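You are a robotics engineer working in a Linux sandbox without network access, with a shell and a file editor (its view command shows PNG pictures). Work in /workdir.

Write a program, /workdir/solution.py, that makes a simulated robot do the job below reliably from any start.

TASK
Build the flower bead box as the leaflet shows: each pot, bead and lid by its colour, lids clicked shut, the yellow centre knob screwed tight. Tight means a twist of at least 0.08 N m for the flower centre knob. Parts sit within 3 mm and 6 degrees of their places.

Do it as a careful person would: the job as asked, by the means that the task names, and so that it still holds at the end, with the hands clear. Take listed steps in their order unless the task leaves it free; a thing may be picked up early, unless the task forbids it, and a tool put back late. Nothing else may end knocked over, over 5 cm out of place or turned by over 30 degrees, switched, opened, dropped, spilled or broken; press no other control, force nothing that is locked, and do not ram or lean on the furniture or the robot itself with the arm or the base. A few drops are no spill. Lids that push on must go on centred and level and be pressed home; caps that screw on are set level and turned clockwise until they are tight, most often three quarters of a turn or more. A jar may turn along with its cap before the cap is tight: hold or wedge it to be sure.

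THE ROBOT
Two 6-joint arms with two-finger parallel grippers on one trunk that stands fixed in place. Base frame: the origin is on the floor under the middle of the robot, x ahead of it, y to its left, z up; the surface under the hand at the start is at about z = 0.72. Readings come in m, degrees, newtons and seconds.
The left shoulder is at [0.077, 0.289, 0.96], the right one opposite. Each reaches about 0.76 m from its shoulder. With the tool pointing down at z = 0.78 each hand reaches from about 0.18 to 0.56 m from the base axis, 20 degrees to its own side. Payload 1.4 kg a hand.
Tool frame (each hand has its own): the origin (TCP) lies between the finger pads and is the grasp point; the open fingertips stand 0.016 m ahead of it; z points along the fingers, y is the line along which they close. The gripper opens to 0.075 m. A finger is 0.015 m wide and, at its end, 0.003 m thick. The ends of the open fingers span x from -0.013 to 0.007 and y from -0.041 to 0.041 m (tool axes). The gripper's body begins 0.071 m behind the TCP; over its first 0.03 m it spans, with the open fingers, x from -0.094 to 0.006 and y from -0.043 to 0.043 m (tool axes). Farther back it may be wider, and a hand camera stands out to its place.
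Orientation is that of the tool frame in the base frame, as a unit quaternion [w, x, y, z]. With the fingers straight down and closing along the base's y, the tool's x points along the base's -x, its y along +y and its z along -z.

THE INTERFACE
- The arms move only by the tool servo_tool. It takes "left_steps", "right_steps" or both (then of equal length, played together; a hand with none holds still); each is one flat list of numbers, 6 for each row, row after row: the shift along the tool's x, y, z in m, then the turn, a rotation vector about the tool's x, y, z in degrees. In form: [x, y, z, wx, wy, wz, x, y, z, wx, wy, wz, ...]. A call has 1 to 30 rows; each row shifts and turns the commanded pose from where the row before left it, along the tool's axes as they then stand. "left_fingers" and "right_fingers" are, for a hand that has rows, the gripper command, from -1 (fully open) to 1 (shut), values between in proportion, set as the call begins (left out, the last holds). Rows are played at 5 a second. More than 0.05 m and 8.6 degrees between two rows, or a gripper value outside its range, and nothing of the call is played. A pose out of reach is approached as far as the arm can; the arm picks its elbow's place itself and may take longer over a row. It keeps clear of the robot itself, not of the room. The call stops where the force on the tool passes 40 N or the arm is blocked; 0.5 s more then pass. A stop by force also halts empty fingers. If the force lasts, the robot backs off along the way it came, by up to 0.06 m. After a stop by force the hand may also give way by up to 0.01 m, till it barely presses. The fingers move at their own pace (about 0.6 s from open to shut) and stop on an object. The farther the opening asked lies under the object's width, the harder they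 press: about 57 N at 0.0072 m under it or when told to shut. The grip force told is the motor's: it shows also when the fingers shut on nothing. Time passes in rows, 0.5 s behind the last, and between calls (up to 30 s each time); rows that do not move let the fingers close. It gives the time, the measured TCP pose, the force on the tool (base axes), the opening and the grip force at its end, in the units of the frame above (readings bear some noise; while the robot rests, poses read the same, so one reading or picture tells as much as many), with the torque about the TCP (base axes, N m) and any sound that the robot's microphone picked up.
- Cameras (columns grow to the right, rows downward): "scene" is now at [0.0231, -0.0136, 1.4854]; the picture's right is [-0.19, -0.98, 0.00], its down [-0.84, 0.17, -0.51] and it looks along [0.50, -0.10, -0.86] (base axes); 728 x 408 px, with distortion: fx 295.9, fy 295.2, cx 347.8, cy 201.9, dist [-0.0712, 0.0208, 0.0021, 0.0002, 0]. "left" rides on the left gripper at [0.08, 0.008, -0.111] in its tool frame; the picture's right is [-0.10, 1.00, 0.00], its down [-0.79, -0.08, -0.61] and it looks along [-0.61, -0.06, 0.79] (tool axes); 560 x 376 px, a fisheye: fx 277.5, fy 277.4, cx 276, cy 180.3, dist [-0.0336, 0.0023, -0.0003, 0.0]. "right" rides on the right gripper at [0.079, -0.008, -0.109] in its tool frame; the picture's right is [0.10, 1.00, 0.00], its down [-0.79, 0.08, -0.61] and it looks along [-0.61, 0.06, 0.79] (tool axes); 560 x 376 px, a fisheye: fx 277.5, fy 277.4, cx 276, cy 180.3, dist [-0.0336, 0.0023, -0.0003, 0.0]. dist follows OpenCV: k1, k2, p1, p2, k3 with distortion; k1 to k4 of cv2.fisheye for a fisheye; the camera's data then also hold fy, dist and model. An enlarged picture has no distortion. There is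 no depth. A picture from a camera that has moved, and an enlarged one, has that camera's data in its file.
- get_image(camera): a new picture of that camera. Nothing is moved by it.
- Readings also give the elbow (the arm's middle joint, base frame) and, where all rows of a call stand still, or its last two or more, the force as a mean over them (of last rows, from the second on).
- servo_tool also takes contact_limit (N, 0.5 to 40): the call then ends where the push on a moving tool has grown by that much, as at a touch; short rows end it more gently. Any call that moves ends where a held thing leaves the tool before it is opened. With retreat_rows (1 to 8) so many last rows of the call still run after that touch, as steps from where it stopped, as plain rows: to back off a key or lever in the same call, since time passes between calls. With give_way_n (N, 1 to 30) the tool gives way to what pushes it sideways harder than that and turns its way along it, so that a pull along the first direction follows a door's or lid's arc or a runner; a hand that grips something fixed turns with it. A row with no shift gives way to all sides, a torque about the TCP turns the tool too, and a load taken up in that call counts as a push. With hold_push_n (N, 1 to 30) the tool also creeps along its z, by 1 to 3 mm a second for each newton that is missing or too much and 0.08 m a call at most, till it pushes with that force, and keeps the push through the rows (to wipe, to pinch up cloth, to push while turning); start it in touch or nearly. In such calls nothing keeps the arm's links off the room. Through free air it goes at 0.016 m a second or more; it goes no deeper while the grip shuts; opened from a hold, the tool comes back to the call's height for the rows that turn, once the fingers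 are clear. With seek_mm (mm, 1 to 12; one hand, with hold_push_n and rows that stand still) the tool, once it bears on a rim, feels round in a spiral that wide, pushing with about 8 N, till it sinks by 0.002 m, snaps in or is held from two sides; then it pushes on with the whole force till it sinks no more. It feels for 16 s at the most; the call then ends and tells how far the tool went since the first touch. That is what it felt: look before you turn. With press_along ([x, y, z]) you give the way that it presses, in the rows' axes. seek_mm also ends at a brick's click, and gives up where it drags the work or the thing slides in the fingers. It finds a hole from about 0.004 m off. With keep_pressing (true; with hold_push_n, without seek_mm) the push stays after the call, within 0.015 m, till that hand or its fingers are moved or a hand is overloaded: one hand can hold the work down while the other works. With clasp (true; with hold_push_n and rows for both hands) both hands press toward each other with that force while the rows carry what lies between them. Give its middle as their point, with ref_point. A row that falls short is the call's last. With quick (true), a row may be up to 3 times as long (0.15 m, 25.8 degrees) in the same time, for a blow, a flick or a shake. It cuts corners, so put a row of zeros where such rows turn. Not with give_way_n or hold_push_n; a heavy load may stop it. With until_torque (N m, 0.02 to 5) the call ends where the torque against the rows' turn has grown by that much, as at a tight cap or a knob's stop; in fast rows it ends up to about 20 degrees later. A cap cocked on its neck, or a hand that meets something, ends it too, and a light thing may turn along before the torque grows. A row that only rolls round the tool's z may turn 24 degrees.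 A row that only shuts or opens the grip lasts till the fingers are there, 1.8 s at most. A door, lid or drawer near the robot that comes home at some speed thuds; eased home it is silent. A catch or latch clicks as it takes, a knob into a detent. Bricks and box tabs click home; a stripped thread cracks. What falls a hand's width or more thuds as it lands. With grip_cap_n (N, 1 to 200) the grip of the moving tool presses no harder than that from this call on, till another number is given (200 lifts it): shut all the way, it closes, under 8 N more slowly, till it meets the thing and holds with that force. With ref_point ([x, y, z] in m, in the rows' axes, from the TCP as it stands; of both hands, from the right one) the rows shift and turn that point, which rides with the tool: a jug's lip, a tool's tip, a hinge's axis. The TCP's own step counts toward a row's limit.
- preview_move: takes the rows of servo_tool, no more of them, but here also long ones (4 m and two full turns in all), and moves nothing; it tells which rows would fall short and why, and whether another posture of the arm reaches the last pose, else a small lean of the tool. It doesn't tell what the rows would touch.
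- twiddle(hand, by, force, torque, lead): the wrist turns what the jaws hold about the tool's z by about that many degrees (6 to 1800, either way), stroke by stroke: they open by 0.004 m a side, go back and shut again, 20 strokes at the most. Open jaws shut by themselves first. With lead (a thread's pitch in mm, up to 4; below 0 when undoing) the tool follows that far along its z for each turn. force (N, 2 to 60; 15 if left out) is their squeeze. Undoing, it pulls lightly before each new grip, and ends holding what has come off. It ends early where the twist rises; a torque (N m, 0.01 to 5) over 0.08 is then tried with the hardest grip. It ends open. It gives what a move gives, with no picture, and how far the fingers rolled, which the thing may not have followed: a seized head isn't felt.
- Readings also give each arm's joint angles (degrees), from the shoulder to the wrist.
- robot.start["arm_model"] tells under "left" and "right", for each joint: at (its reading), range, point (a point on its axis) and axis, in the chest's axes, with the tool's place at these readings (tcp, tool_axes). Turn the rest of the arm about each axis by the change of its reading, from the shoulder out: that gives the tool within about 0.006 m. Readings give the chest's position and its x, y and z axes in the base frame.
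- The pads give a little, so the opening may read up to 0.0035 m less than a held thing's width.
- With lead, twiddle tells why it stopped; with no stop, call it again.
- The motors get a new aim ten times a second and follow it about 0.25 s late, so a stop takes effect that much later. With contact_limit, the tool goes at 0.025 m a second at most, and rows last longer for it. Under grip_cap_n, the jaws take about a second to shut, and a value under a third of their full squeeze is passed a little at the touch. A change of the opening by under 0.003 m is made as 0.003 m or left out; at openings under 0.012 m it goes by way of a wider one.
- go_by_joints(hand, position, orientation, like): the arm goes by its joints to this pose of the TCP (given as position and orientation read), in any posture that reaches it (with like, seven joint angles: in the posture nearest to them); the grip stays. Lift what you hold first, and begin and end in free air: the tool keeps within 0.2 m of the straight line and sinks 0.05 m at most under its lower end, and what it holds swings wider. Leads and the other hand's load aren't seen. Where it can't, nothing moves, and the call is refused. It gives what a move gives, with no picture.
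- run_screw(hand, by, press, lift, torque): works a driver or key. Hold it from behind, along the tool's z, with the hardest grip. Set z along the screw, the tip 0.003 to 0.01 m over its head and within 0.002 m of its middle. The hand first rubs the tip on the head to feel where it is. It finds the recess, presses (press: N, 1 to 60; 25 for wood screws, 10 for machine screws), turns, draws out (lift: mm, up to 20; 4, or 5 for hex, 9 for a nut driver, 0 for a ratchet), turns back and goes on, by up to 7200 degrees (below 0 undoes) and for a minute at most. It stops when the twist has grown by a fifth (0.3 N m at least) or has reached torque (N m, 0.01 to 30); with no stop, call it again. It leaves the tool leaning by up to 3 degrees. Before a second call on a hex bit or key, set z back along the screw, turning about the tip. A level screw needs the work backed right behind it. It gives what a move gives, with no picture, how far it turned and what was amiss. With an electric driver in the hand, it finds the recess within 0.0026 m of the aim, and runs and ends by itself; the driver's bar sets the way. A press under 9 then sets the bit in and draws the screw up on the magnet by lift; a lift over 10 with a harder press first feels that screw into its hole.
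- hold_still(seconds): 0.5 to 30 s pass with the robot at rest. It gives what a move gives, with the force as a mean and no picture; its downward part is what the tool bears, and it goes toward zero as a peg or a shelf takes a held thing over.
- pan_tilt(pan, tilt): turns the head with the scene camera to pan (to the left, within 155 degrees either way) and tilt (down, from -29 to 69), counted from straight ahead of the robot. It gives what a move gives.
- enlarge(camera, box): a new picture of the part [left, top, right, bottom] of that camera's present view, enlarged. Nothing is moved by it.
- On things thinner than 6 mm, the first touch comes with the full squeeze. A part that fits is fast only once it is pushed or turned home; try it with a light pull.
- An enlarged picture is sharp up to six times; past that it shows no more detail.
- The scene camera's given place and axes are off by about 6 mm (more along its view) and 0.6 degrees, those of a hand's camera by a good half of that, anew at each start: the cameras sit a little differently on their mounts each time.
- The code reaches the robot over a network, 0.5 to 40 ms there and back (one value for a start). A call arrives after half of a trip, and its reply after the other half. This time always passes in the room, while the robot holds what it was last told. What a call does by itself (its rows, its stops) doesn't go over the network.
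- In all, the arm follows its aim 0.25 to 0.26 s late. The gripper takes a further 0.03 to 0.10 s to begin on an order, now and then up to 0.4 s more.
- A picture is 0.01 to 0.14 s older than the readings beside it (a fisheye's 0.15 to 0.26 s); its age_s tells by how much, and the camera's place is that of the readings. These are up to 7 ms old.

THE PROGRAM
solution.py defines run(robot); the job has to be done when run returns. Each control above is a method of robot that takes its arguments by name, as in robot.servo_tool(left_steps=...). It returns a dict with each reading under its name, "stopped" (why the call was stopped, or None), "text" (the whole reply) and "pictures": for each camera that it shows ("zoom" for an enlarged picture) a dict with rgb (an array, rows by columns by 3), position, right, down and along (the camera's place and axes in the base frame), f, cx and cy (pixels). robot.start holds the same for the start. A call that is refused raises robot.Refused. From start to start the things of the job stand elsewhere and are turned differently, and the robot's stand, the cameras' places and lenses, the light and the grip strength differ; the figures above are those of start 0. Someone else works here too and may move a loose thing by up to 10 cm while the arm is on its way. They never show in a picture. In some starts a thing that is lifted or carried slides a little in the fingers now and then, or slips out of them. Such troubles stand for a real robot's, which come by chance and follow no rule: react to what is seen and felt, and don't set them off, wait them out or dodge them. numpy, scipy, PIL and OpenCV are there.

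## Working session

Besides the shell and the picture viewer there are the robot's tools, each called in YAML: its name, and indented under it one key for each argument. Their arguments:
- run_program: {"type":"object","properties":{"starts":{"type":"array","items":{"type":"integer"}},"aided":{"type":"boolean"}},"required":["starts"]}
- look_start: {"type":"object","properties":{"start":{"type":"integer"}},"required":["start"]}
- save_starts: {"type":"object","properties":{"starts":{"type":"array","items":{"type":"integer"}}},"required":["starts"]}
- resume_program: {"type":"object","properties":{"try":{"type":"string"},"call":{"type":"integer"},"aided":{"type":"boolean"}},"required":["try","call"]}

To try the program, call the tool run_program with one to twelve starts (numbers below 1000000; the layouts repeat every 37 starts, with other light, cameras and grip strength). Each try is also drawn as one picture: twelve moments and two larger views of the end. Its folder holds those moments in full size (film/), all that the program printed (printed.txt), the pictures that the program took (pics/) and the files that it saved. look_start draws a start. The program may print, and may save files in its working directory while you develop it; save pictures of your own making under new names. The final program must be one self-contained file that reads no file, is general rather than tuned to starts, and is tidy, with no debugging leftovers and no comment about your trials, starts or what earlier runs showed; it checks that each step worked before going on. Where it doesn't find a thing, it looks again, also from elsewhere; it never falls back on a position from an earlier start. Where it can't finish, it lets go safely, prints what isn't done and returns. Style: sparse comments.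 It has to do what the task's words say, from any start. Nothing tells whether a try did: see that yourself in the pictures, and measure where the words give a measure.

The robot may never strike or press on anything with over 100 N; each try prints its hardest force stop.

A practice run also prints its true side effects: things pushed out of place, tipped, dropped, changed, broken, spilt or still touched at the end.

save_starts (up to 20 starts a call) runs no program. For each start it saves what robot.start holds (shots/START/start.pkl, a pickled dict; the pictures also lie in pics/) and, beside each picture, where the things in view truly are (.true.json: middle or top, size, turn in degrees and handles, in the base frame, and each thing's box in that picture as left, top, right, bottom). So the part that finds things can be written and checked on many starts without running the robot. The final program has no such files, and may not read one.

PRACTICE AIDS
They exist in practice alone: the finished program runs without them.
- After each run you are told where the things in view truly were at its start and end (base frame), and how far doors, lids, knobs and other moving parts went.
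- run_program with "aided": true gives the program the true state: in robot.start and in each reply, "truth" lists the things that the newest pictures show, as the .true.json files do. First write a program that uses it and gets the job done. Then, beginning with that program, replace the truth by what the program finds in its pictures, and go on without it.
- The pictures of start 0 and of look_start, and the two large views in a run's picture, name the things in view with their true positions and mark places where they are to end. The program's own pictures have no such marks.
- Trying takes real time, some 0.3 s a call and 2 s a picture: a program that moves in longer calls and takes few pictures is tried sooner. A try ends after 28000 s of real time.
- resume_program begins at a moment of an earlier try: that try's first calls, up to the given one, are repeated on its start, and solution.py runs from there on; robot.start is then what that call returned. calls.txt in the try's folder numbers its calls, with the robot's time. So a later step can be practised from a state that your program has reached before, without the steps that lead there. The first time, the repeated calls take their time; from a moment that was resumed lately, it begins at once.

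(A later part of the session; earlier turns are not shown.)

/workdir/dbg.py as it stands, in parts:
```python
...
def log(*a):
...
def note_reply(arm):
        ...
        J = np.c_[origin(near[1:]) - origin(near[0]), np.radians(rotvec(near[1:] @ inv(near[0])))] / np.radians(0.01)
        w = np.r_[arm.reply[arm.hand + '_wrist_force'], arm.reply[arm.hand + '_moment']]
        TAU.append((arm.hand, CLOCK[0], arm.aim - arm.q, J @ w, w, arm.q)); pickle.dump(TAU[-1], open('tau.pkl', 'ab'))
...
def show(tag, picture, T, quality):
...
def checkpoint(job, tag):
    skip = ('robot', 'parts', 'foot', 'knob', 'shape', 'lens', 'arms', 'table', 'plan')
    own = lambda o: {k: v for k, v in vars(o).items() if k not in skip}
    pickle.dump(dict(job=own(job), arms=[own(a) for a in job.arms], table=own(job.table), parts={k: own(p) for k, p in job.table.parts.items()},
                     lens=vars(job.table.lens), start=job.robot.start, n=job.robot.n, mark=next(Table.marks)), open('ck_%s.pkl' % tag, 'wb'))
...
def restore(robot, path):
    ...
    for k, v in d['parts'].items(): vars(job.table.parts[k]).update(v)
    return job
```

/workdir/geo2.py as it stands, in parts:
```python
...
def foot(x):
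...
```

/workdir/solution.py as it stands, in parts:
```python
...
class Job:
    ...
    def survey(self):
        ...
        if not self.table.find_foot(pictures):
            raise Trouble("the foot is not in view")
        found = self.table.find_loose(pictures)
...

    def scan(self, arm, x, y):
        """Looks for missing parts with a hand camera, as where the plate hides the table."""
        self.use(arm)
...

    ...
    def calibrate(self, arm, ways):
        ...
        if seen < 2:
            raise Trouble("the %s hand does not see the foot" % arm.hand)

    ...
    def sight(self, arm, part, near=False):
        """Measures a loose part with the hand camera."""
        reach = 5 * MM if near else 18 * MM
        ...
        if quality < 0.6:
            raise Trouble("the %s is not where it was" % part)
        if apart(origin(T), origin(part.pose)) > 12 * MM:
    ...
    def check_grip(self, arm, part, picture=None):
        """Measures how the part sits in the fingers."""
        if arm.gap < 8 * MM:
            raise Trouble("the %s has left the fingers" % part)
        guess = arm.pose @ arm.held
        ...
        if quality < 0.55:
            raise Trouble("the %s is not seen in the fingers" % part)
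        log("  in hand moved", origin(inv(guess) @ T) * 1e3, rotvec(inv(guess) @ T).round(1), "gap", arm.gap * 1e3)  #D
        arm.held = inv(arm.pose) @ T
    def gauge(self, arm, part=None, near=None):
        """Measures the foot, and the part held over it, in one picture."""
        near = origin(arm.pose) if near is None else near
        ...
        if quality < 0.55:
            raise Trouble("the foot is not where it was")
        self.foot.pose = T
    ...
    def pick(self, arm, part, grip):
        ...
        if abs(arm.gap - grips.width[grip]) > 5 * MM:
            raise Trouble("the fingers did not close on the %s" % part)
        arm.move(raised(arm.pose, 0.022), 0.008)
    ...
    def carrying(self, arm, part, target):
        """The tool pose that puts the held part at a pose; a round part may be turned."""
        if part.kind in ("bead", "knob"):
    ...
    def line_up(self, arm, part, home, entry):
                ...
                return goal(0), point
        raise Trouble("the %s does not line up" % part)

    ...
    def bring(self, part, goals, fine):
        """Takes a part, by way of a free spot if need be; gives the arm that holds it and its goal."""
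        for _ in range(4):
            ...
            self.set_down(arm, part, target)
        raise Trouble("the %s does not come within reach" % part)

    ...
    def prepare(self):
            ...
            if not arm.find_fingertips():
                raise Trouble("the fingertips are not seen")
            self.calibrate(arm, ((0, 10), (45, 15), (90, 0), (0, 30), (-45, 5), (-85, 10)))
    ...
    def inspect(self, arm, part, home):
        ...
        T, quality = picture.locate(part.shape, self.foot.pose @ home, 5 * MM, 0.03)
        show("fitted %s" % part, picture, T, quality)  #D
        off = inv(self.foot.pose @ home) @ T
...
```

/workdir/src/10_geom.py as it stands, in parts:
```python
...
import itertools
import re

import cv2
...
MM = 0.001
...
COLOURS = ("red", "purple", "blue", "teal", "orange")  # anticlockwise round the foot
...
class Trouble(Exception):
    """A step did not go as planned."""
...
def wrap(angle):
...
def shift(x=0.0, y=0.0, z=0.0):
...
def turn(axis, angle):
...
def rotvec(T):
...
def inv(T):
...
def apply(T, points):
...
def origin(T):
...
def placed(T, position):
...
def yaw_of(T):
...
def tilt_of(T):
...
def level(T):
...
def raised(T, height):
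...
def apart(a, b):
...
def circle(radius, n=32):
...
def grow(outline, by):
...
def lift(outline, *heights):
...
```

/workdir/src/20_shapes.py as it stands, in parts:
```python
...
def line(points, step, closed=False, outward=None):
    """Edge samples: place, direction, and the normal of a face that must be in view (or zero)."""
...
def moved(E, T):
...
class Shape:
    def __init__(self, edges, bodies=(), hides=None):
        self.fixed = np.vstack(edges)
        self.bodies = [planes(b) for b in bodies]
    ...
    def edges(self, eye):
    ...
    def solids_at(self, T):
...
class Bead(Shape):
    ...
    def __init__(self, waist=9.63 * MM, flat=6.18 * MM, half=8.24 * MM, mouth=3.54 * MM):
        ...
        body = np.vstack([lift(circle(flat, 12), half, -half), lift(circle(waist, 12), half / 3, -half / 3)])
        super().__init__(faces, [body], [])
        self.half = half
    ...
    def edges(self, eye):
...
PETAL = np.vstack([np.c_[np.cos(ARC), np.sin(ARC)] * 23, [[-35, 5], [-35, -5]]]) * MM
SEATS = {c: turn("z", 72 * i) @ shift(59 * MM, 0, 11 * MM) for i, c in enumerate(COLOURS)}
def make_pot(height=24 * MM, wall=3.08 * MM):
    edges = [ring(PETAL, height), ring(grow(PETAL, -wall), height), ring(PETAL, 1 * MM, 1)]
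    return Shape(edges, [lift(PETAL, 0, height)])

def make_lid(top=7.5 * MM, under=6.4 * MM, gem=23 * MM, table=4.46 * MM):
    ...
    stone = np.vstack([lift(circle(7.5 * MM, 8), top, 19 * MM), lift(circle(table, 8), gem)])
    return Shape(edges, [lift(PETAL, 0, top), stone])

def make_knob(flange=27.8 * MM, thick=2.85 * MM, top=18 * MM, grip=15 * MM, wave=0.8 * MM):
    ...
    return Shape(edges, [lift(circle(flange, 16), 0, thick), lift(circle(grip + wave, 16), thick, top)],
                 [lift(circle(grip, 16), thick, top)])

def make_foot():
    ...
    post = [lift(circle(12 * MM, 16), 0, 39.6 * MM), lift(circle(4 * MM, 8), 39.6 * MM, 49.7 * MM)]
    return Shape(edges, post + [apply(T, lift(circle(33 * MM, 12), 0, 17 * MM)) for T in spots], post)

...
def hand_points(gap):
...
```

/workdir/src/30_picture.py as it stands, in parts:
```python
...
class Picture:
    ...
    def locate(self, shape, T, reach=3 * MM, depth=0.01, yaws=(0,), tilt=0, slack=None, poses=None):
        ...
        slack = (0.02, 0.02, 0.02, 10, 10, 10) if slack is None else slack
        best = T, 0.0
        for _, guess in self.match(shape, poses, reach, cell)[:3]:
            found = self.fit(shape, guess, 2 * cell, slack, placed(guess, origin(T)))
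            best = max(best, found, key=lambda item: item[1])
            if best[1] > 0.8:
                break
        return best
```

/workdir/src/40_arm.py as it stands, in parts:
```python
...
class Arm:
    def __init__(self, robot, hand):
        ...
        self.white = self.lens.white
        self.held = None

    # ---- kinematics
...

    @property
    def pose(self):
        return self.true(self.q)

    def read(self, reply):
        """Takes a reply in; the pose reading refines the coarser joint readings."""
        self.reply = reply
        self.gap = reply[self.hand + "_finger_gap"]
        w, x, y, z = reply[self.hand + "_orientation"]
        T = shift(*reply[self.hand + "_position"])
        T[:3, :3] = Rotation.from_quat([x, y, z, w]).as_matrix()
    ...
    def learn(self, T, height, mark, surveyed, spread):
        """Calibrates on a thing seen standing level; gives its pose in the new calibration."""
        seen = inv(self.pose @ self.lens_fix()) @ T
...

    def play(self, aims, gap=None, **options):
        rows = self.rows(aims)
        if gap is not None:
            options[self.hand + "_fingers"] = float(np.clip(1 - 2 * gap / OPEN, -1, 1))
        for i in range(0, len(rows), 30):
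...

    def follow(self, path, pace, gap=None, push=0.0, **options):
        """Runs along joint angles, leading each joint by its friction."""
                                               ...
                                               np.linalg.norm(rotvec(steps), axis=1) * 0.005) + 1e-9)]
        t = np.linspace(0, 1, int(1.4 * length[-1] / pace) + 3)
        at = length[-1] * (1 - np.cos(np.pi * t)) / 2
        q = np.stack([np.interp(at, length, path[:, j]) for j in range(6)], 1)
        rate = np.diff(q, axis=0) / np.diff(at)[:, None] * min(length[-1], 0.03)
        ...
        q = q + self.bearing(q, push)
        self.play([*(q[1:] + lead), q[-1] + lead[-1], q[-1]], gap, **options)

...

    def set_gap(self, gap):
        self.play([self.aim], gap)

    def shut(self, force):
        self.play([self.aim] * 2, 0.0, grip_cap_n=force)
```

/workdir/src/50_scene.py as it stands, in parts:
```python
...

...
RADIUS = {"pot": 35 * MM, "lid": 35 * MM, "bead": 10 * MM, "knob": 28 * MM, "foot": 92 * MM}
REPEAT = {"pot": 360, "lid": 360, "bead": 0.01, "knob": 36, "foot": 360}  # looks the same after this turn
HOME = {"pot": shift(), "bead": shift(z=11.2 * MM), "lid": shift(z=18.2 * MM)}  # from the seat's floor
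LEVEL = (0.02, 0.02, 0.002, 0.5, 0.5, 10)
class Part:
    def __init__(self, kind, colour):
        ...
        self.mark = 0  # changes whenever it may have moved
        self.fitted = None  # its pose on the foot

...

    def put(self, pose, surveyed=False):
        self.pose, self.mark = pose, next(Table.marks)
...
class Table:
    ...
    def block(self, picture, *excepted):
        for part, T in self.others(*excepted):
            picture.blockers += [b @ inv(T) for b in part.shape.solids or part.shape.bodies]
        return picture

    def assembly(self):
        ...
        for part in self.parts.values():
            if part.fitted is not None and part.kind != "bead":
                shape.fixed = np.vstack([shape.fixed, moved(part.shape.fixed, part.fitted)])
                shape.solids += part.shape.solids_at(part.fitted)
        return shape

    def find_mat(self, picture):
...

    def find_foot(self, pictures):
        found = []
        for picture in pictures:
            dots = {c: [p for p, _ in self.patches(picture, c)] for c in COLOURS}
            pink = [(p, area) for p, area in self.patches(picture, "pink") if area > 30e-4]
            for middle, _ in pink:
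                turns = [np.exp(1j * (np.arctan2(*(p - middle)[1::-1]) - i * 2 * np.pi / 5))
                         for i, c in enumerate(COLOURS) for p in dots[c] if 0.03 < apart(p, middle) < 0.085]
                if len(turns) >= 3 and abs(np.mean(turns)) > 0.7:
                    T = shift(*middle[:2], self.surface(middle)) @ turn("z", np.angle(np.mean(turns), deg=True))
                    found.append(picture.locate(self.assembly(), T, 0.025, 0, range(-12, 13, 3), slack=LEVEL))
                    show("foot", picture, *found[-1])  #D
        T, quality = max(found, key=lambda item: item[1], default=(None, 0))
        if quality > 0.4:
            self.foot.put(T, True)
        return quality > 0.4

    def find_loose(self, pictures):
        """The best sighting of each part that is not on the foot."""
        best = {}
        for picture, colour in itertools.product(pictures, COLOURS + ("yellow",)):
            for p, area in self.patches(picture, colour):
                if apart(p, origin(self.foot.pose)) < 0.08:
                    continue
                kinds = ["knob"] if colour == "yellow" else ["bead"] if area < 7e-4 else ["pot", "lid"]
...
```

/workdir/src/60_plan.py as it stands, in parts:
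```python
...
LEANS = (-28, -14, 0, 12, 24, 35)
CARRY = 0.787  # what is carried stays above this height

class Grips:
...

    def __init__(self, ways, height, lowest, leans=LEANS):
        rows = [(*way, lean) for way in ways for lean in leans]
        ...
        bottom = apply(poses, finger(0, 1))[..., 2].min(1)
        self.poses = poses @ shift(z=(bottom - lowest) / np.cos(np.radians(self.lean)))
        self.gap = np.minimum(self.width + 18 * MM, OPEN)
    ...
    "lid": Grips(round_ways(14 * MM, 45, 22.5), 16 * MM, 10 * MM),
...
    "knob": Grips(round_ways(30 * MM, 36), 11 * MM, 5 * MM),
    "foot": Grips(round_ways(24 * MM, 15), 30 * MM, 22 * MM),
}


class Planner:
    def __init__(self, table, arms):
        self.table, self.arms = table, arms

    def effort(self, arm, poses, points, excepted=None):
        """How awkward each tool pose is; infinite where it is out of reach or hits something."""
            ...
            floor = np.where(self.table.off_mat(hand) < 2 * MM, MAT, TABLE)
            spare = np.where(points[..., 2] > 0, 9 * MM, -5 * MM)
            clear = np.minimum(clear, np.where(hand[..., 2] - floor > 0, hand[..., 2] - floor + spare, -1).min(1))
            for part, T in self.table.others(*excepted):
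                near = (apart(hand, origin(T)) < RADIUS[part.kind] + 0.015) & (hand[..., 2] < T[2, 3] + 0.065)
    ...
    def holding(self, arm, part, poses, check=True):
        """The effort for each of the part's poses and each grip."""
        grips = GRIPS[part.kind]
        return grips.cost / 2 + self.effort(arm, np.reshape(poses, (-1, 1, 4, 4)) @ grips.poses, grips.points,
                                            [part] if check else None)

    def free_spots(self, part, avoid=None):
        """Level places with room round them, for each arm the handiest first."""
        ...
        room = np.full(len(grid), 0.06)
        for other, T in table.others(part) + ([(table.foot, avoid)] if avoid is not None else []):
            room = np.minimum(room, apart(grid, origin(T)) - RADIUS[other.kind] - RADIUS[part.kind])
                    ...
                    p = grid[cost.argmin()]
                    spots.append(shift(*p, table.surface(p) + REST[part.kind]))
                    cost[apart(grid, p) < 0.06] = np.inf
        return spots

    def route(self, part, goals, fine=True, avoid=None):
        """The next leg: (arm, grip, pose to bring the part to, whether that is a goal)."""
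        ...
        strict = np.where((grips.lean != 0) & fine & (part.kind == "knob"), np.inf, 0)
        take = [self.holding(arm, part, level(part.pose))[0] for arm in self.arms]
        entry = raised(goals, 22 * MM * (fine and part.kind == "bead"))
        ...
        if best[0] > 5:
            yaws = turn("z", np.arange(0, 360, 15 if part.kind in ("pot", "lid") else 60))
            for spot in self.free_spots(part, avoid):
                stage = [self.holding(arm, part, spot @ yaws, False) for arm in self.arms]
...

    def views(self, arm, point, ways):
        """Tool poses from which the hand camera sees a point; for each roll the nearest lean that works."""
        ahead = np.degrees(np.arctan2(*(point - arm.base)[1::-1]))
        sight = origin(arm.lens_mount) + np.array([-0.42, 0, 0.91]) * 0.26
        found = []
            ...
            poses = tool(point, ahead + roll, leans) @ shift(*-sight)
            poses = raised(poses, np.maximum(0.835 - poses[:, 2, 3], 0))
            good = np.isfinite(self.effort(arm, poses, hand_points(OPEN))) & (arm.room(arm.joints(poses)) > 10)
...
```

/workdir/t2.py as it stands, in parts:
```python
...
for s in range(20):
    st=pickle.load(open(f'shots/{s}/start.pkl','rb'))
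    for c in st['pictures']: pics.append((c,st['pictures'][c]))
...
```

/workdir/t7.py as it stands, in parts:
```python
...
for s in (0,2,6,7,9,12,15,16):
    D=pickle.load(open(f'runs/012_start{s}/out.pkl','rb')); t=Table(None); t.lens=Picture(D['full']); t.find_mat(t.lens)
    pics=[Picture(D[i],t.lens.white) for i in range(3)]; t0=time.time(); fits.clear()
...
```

```bash
cd /workdir; cat > src/70_job.py <<'EOF'
# ---------------------------------------------------------------- looking and handling

SQUEEZE = {"pot": 25, "lid": 200, "bead": 20, "knob": 20, "foot": 45}
SPREAD = {"foot": 1.0, "pot": 2.0, "lid": 3.0, "knob": 3.0}  # how roughly a sighting calibrates
ANY_TILT = (0.02, 0.02, 0.02, 20, 20, 20)
BEAD_POSES = [np.eye(4)] + [turn("z", a) @ turn("y", b) for b in (30, 60, 90) for a in range(0, 360, 20)]


def better(*fits):
    return max(fits, key=lambda fit: fit[1])


class Worker:
    def __init__(self, robot):
        self.robot = robot
        self.arms = [Arm(robot, "left"), Arm(robot, "right")]
        self.table = Table(robot)
        self.plan = Planner(self.table, self.arms)
        self.foot = self.table.foot

    def park(self, arm):
        spot = tool((0.26, 0.49 * arm.side, 0.97), 43 * arm.side)
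        if np.linalg.norm(origin(arm.pose) - origin(spot)) > 0.04:
            arm.travel(spot, 0.86)

    def use(self, arm):
        for other in self.arms:
            if other is not arm:
                self.park(other)

    def survey(self):
        self.use(None)
        pictures = self.table.overview()
        if not self.table.find_foot(pictures):
            raise Trouble("the foot is not in view")
        found = self.table.find_loose(pictures)
        for part, T in self.table.others(self.foot):
            if part.fitted is None and T[0, 3] > HIDDEN and apart(origin(T), origin(self.foot.pose)) > 0.085:
                part.pose = None
        for part, T in found.items():
            part.put(T, True)

    def scan(self, x, y):
        """Looks for missing parts with a hand camera, as where the plate hides the table."""
        arm = self.arms[int(y < 0)]
        self.use(arm)
        arm.travel(tool((x, y, 0.905), 0, -25 if x < 0.35 else 10), 0.86, gap=OPEN)
        picture = arm.look()
        arm.white = picture.white = picture.grey() if x < 0.35 else arm.white
        for part, T in self.table.find_loose([picture]).items():
            if part.pose is None:
                part.put(T)

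    def search(self, part):
        for x, y in itertools.product((0.29, 0.46), (0.13, -0.13, 0.36, -0.36)):
            if part.pose is None:
                self.scan(x, y)
        if part.pose is None:
            raise Trouble("the %s is not to be found" % part)

    def calibrate(self, arm, ways):
        self.use(arm)
        seen = 0
        for view in self.plan.views(arm, origin(self.foot.pose), ways):
            arm.travel(view, 0.835, gap=OPEN)
            rough = len(arm.sightings) < 3
            picture = self.table.block(arm.look(origin(self.foot.pose), 0.115), self.foot)
            T, quality = picture.locate(self.table.assembly(), self.foot.pose, 0.035 if rough else 0.015,
                                        0.09 if rough else 0.04, (-5, 0, 5) if rough else (-2, 2), 3.5 * rough)
            show("calibration", picture, T, quality)  #D
            if quality > 0.62:
                self.foot.pose = self.learn(arm, self.foot, T)
                seen += 1
        if seen < 2:
            raise Trouble("the %s hand does not see the foot" % arm.hand)

    def learn(self, arm, part, T):
        height = float(self.table.surface(origin(T)))
        if part.kind in SPREAD and (len(arm.sightings) < 3 or abs(T[2, 3] - height) < 6 * MM and tilt_of(T) < 5):
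            return arm.learn(T, height, part.mark, part.surveyed, SPREAD[part.kind])
        return T

    def find(self, picture, part, guess, reach, depth):
        """Fits a part near a guess, first as it is expected to stand, then otherwise."""
        shape = self.table.assembly() if part is self.foot else part.shape
        yaws = {"bead": (0,), "knob": range(0, 36, 6)}.get(part.kind, (-4, 0, 4))
        best = picture.locate(shape, guess, reach, depth, yaws, slack=ANY_TILT)
        if best[1] < 0.8 and part.kind == "bead":
            return better(best, picture.locate(shape, guess, reach, 0.04, slack=ANY_TILT, poses=BEAD_POSES))
        if best[1] < 0.72:
            return better(best, picture.locate(shape, guess, max(reach, 10 * MM), 0.04, (-9, 0, 9), 9, ANY_TILT))
        return best

    def sight(self, arm, part, near=False):
        """Measures a loose part with the hand camera."""
        reach = 5 * MM if near else 18 * MM
        picture = self.table.block(arm.look(origin(part.pose), RADIUS[part.kind] + reach), part)
        T, quality = self.find(picture, part, part.pose, reach, 0.015 if near else 0.04)
        show(str(part), picture, T, quality)  #D
        if quality < 0.62 or picture.share(part.colour, apply(T, part.shape.skin)) < 0.3:
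            if part is not self.foot:
                part.pose = None
            raise Trouble("the %s is not where it was" % part)
        if apart(origin(T), origin(part.pose)) > 14 * MM:
            part.put(T)
        part.pose = T if near else self.learn(arm, part, T)

    def check_grip(self, arm, picture=None):
        """Measures how the part sits in the fingers."""
        part, guess = arm.load, arm.pose @ arm.held
        if arm.gap < 8 * MM:
            raise Trouble("the %s has left the fingers" % part)
        picture = picture or arm.look(origin(guess), RADIUS[part.kind] + 6 * MM)
        T, quality = self.find(picture, part, guess, 4 * MM, 0.012)
        show("held %s" % part, picture, T, quality)  #D
        if quality < 0.55:
            raise Trouble("the %s is not seen in the fingers" % part)
        log("  in hand moved", origin(inv(guess) @ T) * 1e3, rotvec(inv(guess) @ T).round(1), "gap", arm.gap * 1e3)  #D
        arm.held = inv(arm.pose) @ T

    def gauge(self, arm, near=None, turned=2):
        """Measures the foot, and the part held over it, in one picture."""
        near = origin(arm.pose) if near is None else near
        picture = arm.look(0.6 * near + 0.4 * origin(self.foot.pose), 72 * MM)
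        if arm.load:
            self.check_grip(arm, picture)
            picture.blockers += [b @ inv(arm.pose @ arm.held) for b in arm.load.shape.bodies]
        shape = self.table.assembly()
        T, quality = picture.locate(shape, self.foot.pose, 8 * MM, 0.015, range(-turned, 3, 2))
        if quality < 0.65:
            T, quality = better((T, quality), picture.locate(shape, self.foot.pose, 25 * MM, 0.03, range(-30, 16, 3)))
        show("foot", picture, T, quality)  #D
        if quality < 0.55:
            raise Trouble("the foot is not where it was")
        self.foot.pose = T
        return picture

    def floor(self, arm):
        """The least height of the tool on its way."""
        if not arm.load:
            return CARRY + 0.025
        return CARRY + arm.pose[2, 3] - apply(arm.pose @ arm.held, arm.load.shape.corners)[:, 2].min()

    def pick(self, arm, part, grip):
        """Takes the part up; gives False if it lies otherwise than the grip was planned for."""
        stance, planned = part.stance, part.frame
        grips, step = GRIPS[stance], REPEAT[stance]

        def frame():
            yaw = (yaw_of(part.frame) - yaw_of(planned) + step / 2) % step - step / 2
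            return placed(planned @ turn("z", yaw), origin(part.pose))

        self.use(arm)
        arm.travel(raised(planned @ grips.poses[grip], 0.05), self.floor(arm), gap=grips.gap[grip])
        self.sight(arm, part)
        if part.stance != stance or apart(origin(frame()), origin(planned)) > 0.015 \
                or abs(yaw_of(inv(planned) @ frame())) > 20:
            return False
        goal = frame() @ grips.poses[grip]
        arm.move(raised(goal, 0.028))
        arm.settle(raised(goal, 0.028), within=3 * MM, tilt=2, tries=3)
        arm.move(raised(goal, 5 * MM), 0.01)
        arm.settle(raised(goal, 4 * MM), within=2.5 * MM, tilt=2, tries=3)
        self.sight(arm, part, True)
        arm.settle(frame() @ grips.poses[grip], within=1.2 * MM, tilt=1.5, tries=6)
        arm.held, arm.grip, arm.stance = inv(arm.pose) @ part.pose, grips.poses[grip], stance
        arm.held[1, 3] = inv(arm.grip)[1, 3]
        arm.shut(SQUEEZE[part.kind])
        part.put(part.pose)
        if abs(arm.gap - grips.width[grip]) > 5 * MM:
            raise Trouble("the fingers did not close on the %s" % part)
        arm.load = part
        arm.move(raised(arm.pose, 0.022), 0.008)
        self.check_grip(arm)
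        return True

    def release(self, arm, by=12 * MM):
        arm.load.put(arm.pose @ arm.held)
        arm.load = None
        arm.set_gap(arm.gap + by)
        arm.move(raised(arm.pose, 0.04), 0.01)

    def carrying(self, arm, target):
        """The tool pose that puts the held part at a pose; a round part may be turned."""
        if arm.stance == "lying":
            return target @ arm.grip @ shift(*origin(inv(arm.grip)) - origin(arm.held))
        if arm.stance in ("bead", "knob"):
            held = arm.held @ turn("x", 180 * ((arm.grip @ arm.held)[2, 2] < 0))
            return target @ turn("z", yaw_of(arm.grip) - yaw_of(inv(held))) @ inv(held)
        return target @ inv(arm.held)

    def set_down(self, arm, target):
        arm.travel(raised(self.carrying(arm, target), 0.03), self.floor(arm), 0.025)
        self.check_grip(arm)
        goal, point = self.carrying(arm, target), origin(arm.held)
        arm.move(raised(goal, 7 * MM), 0.008)
        arm.settle(raised(goal, 4 * MM), point, 3 * MM, 1.0, 1.2 * MM, 5)
        for height in (1 * MM, -2 * MM, -4 * MM):
            if not arm.settle(raised(goal, height), point, 5 * MM, 3.0, 1.0 * MM, 2):
                break
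        above = (apply(arm.pose, point) - apply(goal, point))[2]
        log("  down", above * 1e3)  #D
        if above > 7 * MM:
            raise Trouble("something lies where the %s was to go" % arm.load)
        arm.play([arm.q])
        self.release(arm)

    def put_away(self, arm):
        """Sets what the hand holds on a free spot."""
        part = arm.load
        targets = self.plan.spots_for(part, 30)
        cost = self.plan.effort(arm, self.carrying(arm, targets), hand_points(arm.gap + 12 * MM), [part])
        if not np.isfinite(cost.min()):
            raise Trouble("no room for the %s" % part)
        self.set_down(arm, targets[cost.argmin()])

    def bring(self, part, goals, fine):
        """Takes a part, by way of a free spot if need be; gives the arm that holds it and its goal."""
        for _ in range(8):
            self.search(part)
            lying = part.stance == "lying" and fine
            if lying:  # tipped most of the way, a bead falls on its flat end
                wanted = raised(self.plan.spots_for(part, 30), 0.5 * MM)
                wanted = np.vstack([wanted @ turn("y", a) for a in (-TIP_UP, TIP_UP)])
            else:
                wanted = goals()
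            arm, grip, target, final = self.plan.route(part, wanted, fine and not lying)
            if self.pick(arm, part, grip):
                if final and not lying:
                    return arm, target
                self.set_down(arm, target)
        raise Trouble("the %s does not come within reach" % part)

    def recover(self):
        """Frees both hands and looks at the table anew."""
        for arm in self.arms:
            if arm.load and arm.gap < 8 * MM:
                arm.load.pose, arm.load = None if arm.load is not self.foot else arm.load.pose, None
            if not arm.load and arm.pose[2, 3] < CARRY + 0.02:
                arm.set_gap(max(arm.gap + 5 * MM, 24 * MM))
            arm.regain()
            if arm.pose[2, 3] < CARRY + 0.02:
                arm.move(raised(arm.pose, 0.035), 0.01)
            if arm.load:
                self.put_away(arm)
        self.survey()
EOF
cat > src/80_steps.py <<'EOF'
# ---------------------------------------------------------------- the leaflet's steps

# Heights above a part's place: where it first meets the foot, how far it is lowered, and how far it must get.
ENTRY = {"pot": (6.5, 0.5, 4.5), "bead": (19.0, 12.0, 15.0), "lid": (5.8, 2.5, 4.6), "knob": (9.0, 6.0, 8.4)}
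TWIST = 0.14  # N m beyond the wrist's own friction; 0.08 is tight


class Job(Worker):
    def prepare(self):
        self.survey()
        for arm in self.arms:
            if len(arm.sightings) < 4:
                self.scan(0.29, 0.13 * arm.side)
                if not arm.find_fingertips():
                    raise Trouble("the fingertips are not seen")
                self.calibrate(arm, ((0, 10), (45, 15), (90, 0), (0, 30), (-45, 5), (-85, 10)))

    def place_foot(self):
        """Stands the foot where both hands reach all its seats, clear of the mat's edge."""
        table = self.table
        x = min(0.335, table.front - 0.098) if table.front > 0.385 else table.front + 0.068

        def in_the_way(y):
            return [p for p, T in table.others(self.foot) if apart(origin(T), (x, y)) < 0.112 + RADIUS[p.kind]]

        y = min(np.arange(-0.03, 0.031, 0.01), key=lambda y: len(in_the_way(y)) + 20 * abs(y))
        self.plan.site = site = shift(x, y, table.surface((x, y)))
        for part in in_the_way(y):
            self.set_down(*self.bring(part, lambda: self.plan.spots_for(part, 30), False))
        yaws = 72 * np.floor(yaw_of(self.foot.pose) / 72) + np.array([0, 72])
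        if apart(origin(self.foot.pose), (x, y)) > 0.012:
            self.set_down(*self.bring(self.foot, lambda: site @ turn("z", yaws), False))
        self.survey()
        if apart(origin(self.foot.pose), (x, y)) > 0.025:
            raise Trouble("the foot does not stand in its place")
        self.plan.site = None
        for arm in self.arms[::-1]:
            self.calibrate(arm, ((80, 0), (0, -10), (-80, 0)))

    def home(self, part):
        """A part's place in the foot's frame."""
        if part.kind == "knob":
            return HOME["knob"]
        pot = self.table.parts["pot", part.colour]
        return SEATS[part.colour] if part is pot else pot.fitted @ HOME[part.kind]

    def measure(self, picture, part, home):
        """The part's pose in the picture relative to its place, and how well it fits there."""
        T, quality = picture.locate(part.shape, self.foot.pose @ home, 3 * MM, 0.012, self.turns(part))
        show("fitted %s" % part, picture, T, quality)  #D
        return inv(self.foot.pose @ home) @ T, quality

    def turns(self, part):
        return {"bead": (0,), "knob": range(0, 36, 6)}.get(part.kind, (-2, 2))

    def line_up(self, arm, spun, height):
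        """Brings the held part to hang just over its place; gives the tool's pose with the part in place."""
        part = arm.load
        pot = self.table.parts.get(("pot", part.colour))

        def goal(above):
            return self.carrying(arm, raised(self.foot.pose @ self.home(part), above) @ turn("z", spun))

        def look():
            picture = self.gauge(arm)
            if part.kind in ("bead", "lid"):
                off, quality = self.measure(picture, pot, SEATS[part.colour])
                if quality > 0.85 and seated(pot, off):
                    pot.fitted = SEATS[part.colour] @ level(off) @ shift(z=-off[2, 3])
            return apply(arm.held, [0, 0, 0]) - inv(arm.pose)[:3, 2] * REST[part.kind]

        arm.travel(goal(height + 0.02), self.floor(arm), 0.025)
        point = look()
        arm.move(goal(height + 5 * MM), 0.008)
        for _ in range(6):
            arm.settle(goal(height), point, 0.5 * MM, 1.2, 1.0 * MM, 8)
            point = look()
            miss = apply(goal(height), point) - apply(arm.pose, point)
            log("  miss", miss * 1e3, rotvec(goal(0) @ inv(arm.pose)).round(1))  #D
            if np.hypot(*miss[:2]) < 0.75 * MM and abs(miss[2]) < 2 * MM and tilt_of(goal(0) @ inv(arm.pose)) < 2:
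                return goal(0), point
        raise Trouble("the %s does not line up" % part)

    def insert(self, arm, spun):
        """Lowers the held part into its place in short steps, keeping in line."""
        part = arm.load
        entry, end, needed = np.array(ENTRY[part.kind]) * MM
        for _ in range(3):
            goal, point = self.line_up(arm, spun, entry + 2.5 * MM)
            friction = arm.stick.copy()
            for height in np.linspace(entry, end, int((entry - end) / (2.5 * MM)) + 2):
                arm.settle(raised(goal, height), point, 0.7 * MM, 2.0, 1.0 * MM, 3)
                if (apply(arm.pose, point) - apply(goal, point))[2] > height + 3 * MM:
                    break
            if (apply(arm.pose, point) - apply(goal, point))[2] > needed - MM:
                arm.push(3)
            arm.stick = friction
            self.gauge(arm)
            off = origin(inv(self.foot.pose @ self.home(part)) @ arm.pose @ arm.held)
            log("  sunk", off * 1e3, "by arm", (apply(arm.pose, point) - apply(goal, point)) * 1e3)  #D
            if off[2] < needed and np.hypot(*off[:2]) < 3 * MM:
                return
            arm.move(raised(arm.pose, 0.02), 0.008)
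        raise Trouble("the %s does not go in" % part)

    def press(self, arm):
        """Pushes the held lid down, harder and harder, until it snaps in."""
        try:
            for force in range(10, 35, 3):
                arm.push(force)
                log("  press", force, arm.reply[arm.hand + "_wrist_force"], origin(inv(self.foot.pose @ self.home(arm.load)) @ arm.pose @ arm.held) * 1e3)  #D
                if "snap" in arm.reply["text"] or "click" in arm.reply["text"]:
                    break
            arm.play([arm.q] * 2)
        except Trouble:
            arm.set_gap(arm.gap + 12 * MM)
            arm.regain()

    def inspect(self, arm, part):
        """Checks from up to three sides that the part sits in its place."""
        home = self.home(part)
        place = origin(self.foot.pose @ home)
        for view in [None] + self.plan.views(arm, place + [0, 0, 0.02], ((0, -20), (70, -10), (-70, -10)), 0.15)[:2]:
            if view is not None:
                arm.travel(view, CARRY + 0.025, gap=OPEN)
            picture = self.gauge(arm, place)
            off, quality = self.measure(picture, part, home)
            log("FITTED", part, quality, (origin(off) * 1e3).round(2), rotvec(off).round(1))  #D
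            if quality > 0.55 and seated(part, off):
                part.fitted = home @ level(off) @ shift(z=-off[2, 3])
                return
        T, quality = self.find(picture, part, self.foot.pose @ home, 18 * MM, 0.04)
        part.pose = T if quality > 0.55 else None
        raise Trouble("the %s does not sit in its place" % part)

    def fit(self, part):
        spins = np.arange(0, 360, 15) if part.kind == "bead" else np.zeros(1)
        arm, target = self.bring(part, lambda: self.foot.pose @ self.home(part) @ turn("z", spins), True)
        self.insert(arm, yaw_of(inv(self.foot.pose @ self.home(part)) @ target))
        if part.kind == "lid":
            self.press(arm)
        self.release(arm, 4.5 * MM if part.kind == "bead" else 12 * MM)
        self.inspect(arm, part)

    def start_knob(self):
        """Sets the knob on the stud and gives it a first turn."""
        knob = self.table.knob
        arm, _ = self.bring(knob, lambda: self.foot.pose @ HOME["knob"] @ turn("z", np.arange(0, 360, 12)), True)
        first, last = self.plan.sweep(arm, origin(self.foot.pose @ HOME["knob"]))
        self.insert(arm, first - 10 - yaw_of(self.foot.pose) - yaw_of(arm.grip) + yaw_of(KNOB_GRIP))
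        knob.fitted, arm.load = inv(self.foot.pose) @ arm.pose @ arm.held, None
        arm.follow(self.arc(arm, first - 10, last), 0.035, push=3)

    def arc(self, arm, start, end, above=0.0):
        centre = origin(self.foot.pose @ shift(z=self.table.knob.fitted[2, 3] + above))
        return arm.joints(shift(*centre) @ turn("z", np.linspace(start, end, int(abs(start - end) / 3) + 2)) @ KNOB_GRIP)

    def regrip(self, arm, first):
        """Opens, turns the hand back, measures the knob and takes it again; gives the hand's yaw."""
        knob = self.table.knob
        if apart(origin(arm.pose), origin(self.foot.pose)) < 0.01 and arm.pose[2, 3] < self.foot.pose[2, 3] + 0.075:
            arm.play([arm.q], 52 * MM)
            now = first - (first - yaw_of(arm.pose @ inv(KNOB_GRIP)) + 30) % 360 + 30
            arm.follow(np.vstack([arm.q, self.arc(arm, now, first - 15, 4 * MM)]), 0.038)
        else:
            self.use(arm)
            arm.travel(arm.true(self.arc(arm, first - 15, first - 15, 0.03)[0]), CARRY + 0.04, gap=52 * MM)
        picture = self.gauge(arm, turned=20)
        on_axis = shift(z=knob.fitted[2, 3])
        off, quality = self.measure(picture, knob, on_axis)
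        log("KNOB", quality, origin(on_axis @ off) * 1e3, tilt_of(off), yaw_of(self.foot.pose))  #D
        if quality < 0.55 or apart(origin(off), (0, 0)) > 3 * MM or tilt_of(off) > 4:
            knob.fitted, knob.pose = None, self.foot.pose @ on_axis @ off
            raise Trouble("the knob does not sit on the stud")
        knob.fitted = on_axis @ shift(z=off[2, 3]) @ turn("z", yaw_of(off))
        yaw = first - (first - yaw_of(self.foot.pose @ knob.fitted)) % 36
        goal = arm.true(self.arc(arm, yaw, yaw)[0])
        arm.move(raised(goal, 1.5 * MM), 0.03)
        arm.settle(raised(goal, MM), within=1.6 * MM, tilt=2, tries=5)
        arm.shut(SQUEEZE["knob"])
        if abs(arm.gap - 30.5 * MM) > 4 * MM:
            raise Trouble("the fingers did not close on the knob")
        return yaw

    def screw_knob(self):
        """Turns the knob down stroke by stroke. Lightly pressed, the foot slips before the thread is harmed."""
        knob = self.table.knob
        if knob.fitted is None:
            self.start_knob()
        centre = origin(self.foot.pose @ HOME["knob"])
        arm = min(self.arms, key=lambda arm: apart(origin(arm.pose), centre) + 0.01 * (arm.side + 1))
        first, last = self.plan.sweep(arm, centre)
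        idle, heights, push = [0.06], [], 3
        for _ in range(30):
            heading = yaw_of(self.foot.pose)
            yaw = self.regrip(arm, first)
            heights.append(knob.fitted[2, 3] - HOME["knob"][2, 3])
            low = heights[-1] < 1.3 * MM
            if wrap(heading - yaw_of(self.foot.pose)) > 8:
                push = min(push + 3, 12)
            if not low and len(heights) > 4 and heights[-5] - heights[-1] < 0.6 * MM:
                knob.fitted, knob.pose = None, self.foot.pose @ knob.fitted
                raise Trouble("the thread does not take")
            stops = np.linspace(yaw, last, int((yaw - last) / (15 if low else 100)) + 2)
            for start, end in zip(stops, stops[1:]):
                arm.follow(self.arc(arm, start, end), 0.038, push=push)
                twist = arm.reply[arm.hand + "_moment"][2]
                log("  turn", arm.q[5].round(), (arm.aim - arm.q)[5].round(2), twist, arm.reply[arm.hand + "_wrist_force"])  #D
                if twist - np.median(idle) > TWIST and arm.aim[5] != arm.q[5]:
                    break
                idle += [twist] * (not low)
            else:
                continue
            if low:
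                arm.play([arm.q] * 2, 52 * MM)
                arm.move(raised(arm.pose, 0.03), 0.01)
                return self.inspect(arm, knob)
        raise Trouble("the knob does not get tight")

    def persist(self, step, *args):
        for attempt in range(5):
            try:
                if attempt:
                    self.recover()
                return step(*args)
            except Trouble as trouble:
                print("Trouble:", trouble)
                log("TROUBLE", trouble)  #D
                last = trouble
        raise last

    def let_go(self):
        """Leaves nothing in the hands and draws them back."""
        for arm in self.arms:
            for action in (arm.regain, lambda: arm.load and self.put_away(arm),
                           lambda: arm.set_gap(arm.gap + 12 * MM), lambda: self.park(arm)):
                try:
                    action()
                except (Trouble, self.robot.Refused):
                    pass

    def steps(self):
        parts = [self.table.parts[kind, colour] for kind in ("pot", "bead", "lid") for colour in COLOURS]
        return ([("finding the parts", self.prepare), ("the foot", self.place_foot)]
                + [("the %s" % part, self.fit, part) for part in parts] + [("the knob", self.screw_knob)])


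def seated(part, off):
    """Whether a pose, relative to the part's place, counts as in place."""
    aside, height, tilt, yaw = apart(origin(off), (0, 0)) / MM, abs(off[2, 3]) / MM, tilt_of(off), abs(yaw_of(off))
    if part.kind == "bead":
        return aside < 2.8 and height < 3 and min(tilt, 180 - tilt) < 15
    return aside < 2.6 and height < (1.2 if part.kind == "lid" else 2) and tilt < 2.5 and (yaw < 5 or part.kind == "knob")


def run(robot):
    job = Job(robot)
    steps = job.steps()
    try:
        while steps:
            job.persist(*steps[0][1:])
            steps.pop(0)
        print("The box is built.")
    except (Trouble, robot.Refused) as trouble:
        print("Stopped: %s. Not done: %s." % (trouble, ", ".join(step[0] for step in steps)))
    finally:
        job.let_go()
EOF
python3 - <<'EOF'
def sub(p,pairs):
    s=open(p).read()
    for a,b in pairs:
        assert a in s,(p,a)
        s=s.replace(a,b)
    open(p,'w').write(s)
sub('src/10_geom.py',[("import re\n","")])
sub('src/20_shapes.py',[
("def __init__(self, edges, bodies=(), hides=None):\n        self.fixed = np.vstack(edges)","def __init__(self, edges, bodies=(), hides=None, skin=None):\n        self.fixed, self.skin = np.vstack(edges), skin  # skin: points that show the part's colour"),
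("super().__init__(faces, [body], [])","super().__init__(faces, [body], [], lift(circle(4.5 * MM, 12), 0, half / 2))"),
("return Shape(edges, [lift(PETAL, 0, height)])","return Shape(edges, [lift(PETAL, 0, height)], skin=lift(grow(PETAL, -2 * wall), height, height / 2))"),
("return Shape(edges, [lift(PETAL, 0, top), stone])","return Shape(edges, [lift(PETAL, 0, top), stone], skin=lift(grow(PETAL, -4 * MM), top))"),
("[lift(circle(grip, 16), thick, top)])","[lift(circle(grip, 16), thick, top)], lift(circle(grip, 16), thick, top))"),
("for T in spots], post)","for T in spots], post,\n                 lift(circle(9 * MM, 12), 20 * MM, 30 * MM))"),
])
sub('src/30_picture.py',[
("""        best = T, 0.0
        for _, guess in self.match(shape, poses, reach, cell)[:3]:
            found = self.fit(shape, guess, 2 * cell, slack, placed(guess, origin(T)))
            best = max(best, found, key=lambda item: item[1])
            if best[1] > 0.8:
                break
        return best""","""        best = T, 0.0
        for _, guess in self.match(shape, poses, reach, cell)[:3] + [(0, T)]:
            found = self.fit(shape, guess, 2 * cell, slack, placed(guess, origin(T)))
            best = max(best, found, key=lambda item: item[1])
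            if best[1] > 0.9:
                break
        return best""")])
sub('src/40_arm.py',[
("        self.held = None\n","        self.load = self.held = self.grip = self.stance = None  # the part in the fingers and how it is held\n"),
("""        t = np.linspace(0, 1, int(1.4 * length[-1] / pace) + 3)
        at = length[-1] * (1 - np.cos(np.pi * t)) / 2
""","""        t = np.arange(int(length[-1] / pace) + (4 if length[-1] > 2 * pace else 2)) + 0.5
        at = np.r_[0, np.cumsum(np.minimum(np.minimum(t / 2.5, t[::-1] / 3.5), 1))]
        at *= length[-1] / at[-1]
"""),
("""    def set_gap(self, gap):
        self.play([self.aim], gap)
""","""    def push(self, force):
        self.play([self.q + self.bearing(self.q, force)] * 3)

    def set_gap(self, gap):
        order = {self.hand + "_steps": [0.0] * 6, self.hand + "_fingers": float(np.clip(1 - 2 * gap / OPEN, -1, 1))}
        self.read(self.robot.servo_tool(**order))
"""),
("""    def shut(self, force):
        self.play([self.aim] * 2, 0.0, grip_cap_n=force)""","""    def shut(self, force):
        self.play([self.aim] * 2, 0.0, grip_cap_n=force)"""),
("def follow(self, path, pace, gap=None, push=0.0, **options):","def follow(self, path, pace, gap=None, push=0.0):"),
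("q[-1]], gap, **options)","q[-1]], gap)"),
("""    def play(self, aims, gap=None, **options):
""","""    def play(self, aims, gap=None, **options):
        if self.aim is None:
            raise Trouble("the %s arm was stopped" % self.hand)
"""),
])
sub('src/50_scene.py',[
('REST = {"pot": 0.0, "lid": 0.0, "bead": 8.2 * MM, "knob": 0.0, "foot": 0.0}  # origin above the surface','REST = {"pot": 0.0, "lid": 0.0, "bead": 8.2 * MM, "lying": 9.6 * MM, "knob": 0.0, "foot": 0.0}  # origin\'s height'),
('"bead": 0.01, "knob": 36','"bead": 0.01, "lying": 180, "knob": 36'),
('HOME = {"pot": shift(), "bead": shift(z=11.2 * MM), "lid": shift(z=18.2 * MM)}  # from the seat\'s floor','HOME = {"bead": shift(z=11.2 * MM), "lid": shift(z=18.2 * MM), "knob": shift(z=41.2 * MM)}  # on the pot or foot\nHIDDEN = 0.235  # nearer than this, the plate may hide a thing from the scene camera'),
("""    def put(self, pose""","""    @property
    def stance(self):
        return "lying" if self.kind == "bead" and 50 < tilt_of(self.pose) < 130 else self.kind

    @property
    def frame(self):
        \"\"\"A level frame at the part; a lying bead's x runs along its hole.\"\"\"
        return level(self.pose @ turn("y", -90) if self.stance == "lying" else self.pose)

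    def put(self, pose"""),
("""            if part.fitted is not None and part.kind != "bead":
                shape.fixed = np.vstack([shape.fixed, moved(part.shape.fixed, part.fitted)])
                shape.solids += part.shape.solids_at(part.fitted)
""","""            if part.fitted is not None and part.kind != "bead":
                shape.solids += [b @ inv(part.fitted) for b in part.shape.bodies]
                if part.kind != "knob":
                    shape.fixed = np.vstack([shape.fixed, moved(part.shape.fixed, part.fitted)])
"""),
("""        for part, T in self.others(*excepted):
            picture.blockers += [b @ inv(T) for b in part.shape.solids or part.shape.bodies]
""","""        for part, T in self.others(*excepted):
            if part.fitted is None or self.foot not in excepted:
                picture.blockers += [b @ inv(T) for b in part.shape.solids or part.shape.bodies]
"""),
])
s=open('src/50_scene.py').read()
a=s.index("    def find_foot("); b=s.index("    def find_loose(")
s=s[:a]+'''    def find_foot(self, pictures):
        """Finds the ring of five colours on something pink."""
        found = []
        seats = np.array([complex(*origin(T)[:2]) for T in SEATS.values()])
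        for picture in pictures:
            dots = [np.array([complex(*p[:2]) for p, _ in self.patches(picture, c)]) for c in COLOURS]
            guesses = []
            for i, j in itertools.combinations(range(5), 2):
                for a, b in itertools.product(dots[i], dots[j]):
                    way = np.exp(1j * np.angle((b - a) / (seats[j] - seats[i])))
                    middle = (a + b - way * (seats[i] + seats[j])) / 2
                    misses = [np.abs(d - middle - way * s).min(initial=0.025) for d, s in zip(dots, seats)]
                    T = shift(middle.real, middle.imag, self.surface((middle.real, middle.imag)))
                    guesses.append((sum(misses), T @ turn("z", np.angle(way, deg=True))))
            miss, T = min(guesses, key=lambda item: item[0], default=(1, None))
            if miss < 0.07 and picture.share("pink", apply(T, lift(circle(0.02), 0.01))) + self.knob.mark > 0.1:
                found.append(picture.locate(self.assembly(), T, 0.025, 0, range(-12, 13, 3), slack=LEVEL))
                show("foot", picture, *found[-1])  #D
        T, quality = max(found, key=lambda item: item[1], default=(None, 0))
        if quality > 0.4:
            self.foot.put(T, True)
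        return quality > 0.4

'''+s[b:]
s=s.replace('''            if miss < 0.07 and picture.share("pink", apply(T, lift(circle(0.02), 0.01))) + self.knob.mark > 0.1:''','''            if miss < 0.07:''').replace("Finds the ring of five colours on something pink.","Finds the ring of five colours, then the foot's edges.")
open('src/50_scene.py','w').write(s)
sub('src/60_plan.py',[
("CARRY = 0.787  # what is carried stays above this height","CARRY = 0.79  # what is carried stays above this height\nTIP_UP = 65  # degrees by which a lying bead is turned up"),
("def __init__(self, ways, height, lowest, leans=LEANS):","def __init__(self, ways, height, lowest, leans=LEANS):"),
("self.poses = poses @ shift(z=(bottom - lowest) / np.cos(np.radians(self.lean)))","self.poses = poses @ shift(z=np.maximum((bottom - lowest) / np.cos(np.radians(self.lean)), -12 * MM))"),
('''    "bead": Grips(round_ways(18.7 * MM, 15), 0, -4.5 * MM),''','''    "bead": Grips(round_ways(18.7 * MM, 15), 0, -4.5 * MM),
    "lying": Grips(round_ways(18.7 * MM, 180), 0, -4.5 * MM, (-30, -15, 0, 18, 35)),'''),
('''22 * MM),
}
''','''22 * MM),
}
KNOB_GRIP = GRIPS["knob"].poses[LEANS.index(0)]
'''),
("        self.table, self.arms = table, arms\n","        self.table, self.arms = table, arms\n        self.site = None  # where the foot is about to go\n"),
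("""            spare = np.where(points[..., 2] > 0, 9 * MM, -5 * MM)
            clear = np.minimum(clear, np.where(hand[..., 2] - floor > 0, hand[..., 2] - floor + spare, -1).min(1))
""","""            clear = np.minimum(clear, (hand[..., 2] - floor + np.where(points[..., 2] > 0, 5 * MM, -5 * MM)).min(1))
"""),
("        grips = GRIPS[part.kind]\n        return grips.cost","        grips = GRIPS[part.stance]\n        return grips.cost"),
("def free_spots(self, part, avoid=None):","def free_spots(self, part):"),
("([(table.foot, avoid)] if avoid is not None else [])","[(table.foot, self.site)] * (self.site is not None and part.kind != \"foot\")"),
("REST[part.kind]))","REST[part.stance]))"),
("""        return spots

    def route(self, part, goals, fine=True, avoid=None):""","""        if not spots:
            raise Trouble("no room for the %s" % part)
        return np.array(spots)

    def spots_for(self, part, step):
        return (self.free_spots(part)[:, None] @ turn("z", np.arange(0, 360, step))).reshape(-1, 4, 4)

    def route(self, part, goals, fine):"""),
("        grips = GRIPS[part.kind]\n        strict","        grips = GRIPS[part.stance]\n        strict"),
("level(part.pose))[0]","part.frame)[0]"),
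("""15 if part.kind in ("pot", "lid") else 60))
            for spot in self.free_spots(part, avoid):""","""60 if part.stance in ("bead", "knob", "foot") else 15))
            for spot in self.free_spots(part):"""),
("def views(self, arm, point, ways):","""def sweep(self, arm, centre):
        \"\"\"The hand's yaws between which it can turn the knob, the anticlockwise one first.\"\"\"
        yaws = np.degrees(np.arctan2(*(centre - arm.base)[1::-1])) + np.arange(124, -125, -4)
        poses = shift(*centre) @ turn("z", yaws) @ KNOB_GRIP
        ok = np.isfinite(self.effort(arm, poses, hand_points(52 * MM))) & (arm.room(arm.joints(poses)) > 10)
        runs = [list(run) for good, run in itertools.groupby(range(len(yaws)), ok.item) if good]
        run = max(runs, key=len, default=[])
        if len(run) < 18:
            raise Trouble("no room to turn the knob")
        return yaws[run[0]], yaws[run[-1]]

    def views(self, arm, point, ways, distance=0.26):"""),
("np.array([-0.42, 0, 0.91]) * 0.26","np.array([-0.42, 0, 0.91]) * distance"),
("np.maximum(0.835 - poses[:, 2, 3], 0))","np.maximum(CARRY + 0.02 + 0.1 * distance - poses[:, 2, 3], 0))"),
])
sub('src/70_job.py',[("class Worker:","class Worker:")])
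sub('dbg.py',[("    pickle.dump(dict(job=own(job), arms=[own(a) for a in job.arms],","    pickle.dump(dict(job=own(job), site=job.plan.site, loads=[a.load and (a.load.kind, a.load.colour) for a in job.arms], arms=[own(a) for a in job.arms],"),
("skip = ('robot',","skip = ('load', 'robot',"),
("    return job\n","    for a, k in zip(job.arms, d.get('loads', [None] * 2)): a.load = k and job.table.parts[k]\n    job.plan.site = d.get('site')\n    return job\n")])
EOF
cat > t8.py <<'EOF'
from lib import *
import lib
lib.show=lambda *a:0
class Rb: pass
for s in map(int,sys.argv[1:]):
    rb=Rb(); rb.start=pickle.load(open(f'shots/{s}/start.pkl','rb')); job=Job(rb); t=job.table
    D=pickle.load(open(f'runs/012_start{s}/out.pkl','rb')); t.lens=Picture(D['full']); t.find_mat(t.lens)
    pics=[Picture(D[i],t.lens.white) for i in range(3)]; print(t.find_foot(pics),origin(t.foot.pose))
    for p,T in t.find_loose(pics).items(): p.put(T)
    x=min(0.335,t.front-0.098) if t.front>0.385 else t.front+0.068
    site=shift(x,0,t.surface((x,0))); t0=time.time()
    T=job.plan.route(t.foot,site@turn('z',np.array([0,72])),False)[2]; t.foot.pose=T
    print([job.plan.sweep(a,origin(T@HOME['knob'])) for a in job.arms],[len(job.plan.views(a,origin(T@SEATS['red'])+[0,0,0.03],((0, -20), (70, -10), (-70, -10)), 0.15)) for a in job.arms])
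    for c in COLOURS:
        p=t.parts['bead',c]
        if p.pose is None: continue
        keep=p.pose; p.pose=raised(keep,1.4*MM)@turn('z',np.random.uniform(0,180))@turn('y',90)
        w=raised(job.plan.spots_for(p,30),0.5*MM); w=np.vstack([w@turn('y',a) for a in (-TIP_UP,TIP_UP)])
        try: job.plan.route(p,w,False)
        except Trouble as e: print(e,origin(keep))
        p.pose=keep
    print(time.time()-t0)
EOF
ls runs | grep 012; python3 t8.py 6 9 2>&1 | cut -c1-140
```

```text
012_start0
012_start12
012_start15
012_start16
012_start2
012_start6
012_start7
012_start9
True [ 0.5698 -0.077   0.725 ]
route pink foot 3.7196911727748705 right grip 30.0 24.0 [0.335 0.    0.72 ] 0.0 True
[(np.float64(64.51044707800085), np.float64(-159.48955292199915)), (np.float64(159.48955292199915), np.float64(-64.51044707800085))] [3, 3]
route red bead 6.73446748134735 left grip 0.0 35.0 [0.385  0.165  0.7301] 59.99999999999999 True
route purple bead 6.73446748134735 left grip 180.0 35.0 [0.385  0.165  0.7301] 59.99999999999999 True
route blue bead 6.73446748134735 left grip 180.0 35.0 [0.385  0.165  0.7301] 59.99999999999999 True
route teal bead 11.872038903206498 right grip 180.0 0.0 [ 0.4    -0.21    0.7296] 105.00000000000001 False
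route orange bead 6.73446748134735 right grip 0.0 35.0 [ 0.4    -0.255   0.7301] 90.0 True
0.45005226135253906
True [ 0.466  -0.1307  0.7254]
route pink foot 0.8771759792950846 right grip 30.0 12.0 [0.4197 0.     0.726 ] 0.0 True
[(np.float64(72.16779611780092), np.float64(-151.83220388219908)), (np.float64(151.83220388219908), np.float64(-72.16779611780092))] [3, 3]
no way to bring the red bead [0.3162 0.0424 0.7282]
no way to bring the blue bead [ 0.3803 -0.016   0.7342]
route teal bead 6.7457916626057095 right grip 0.0 35.0 [0.25   0.     0.7301] -30.00000000000003 True
route orange bead 6.73446748134735 right grip 0.0 35.0 [0.25   0.     0.7301] -30.00000000000003 True
0.4449300765991211
```

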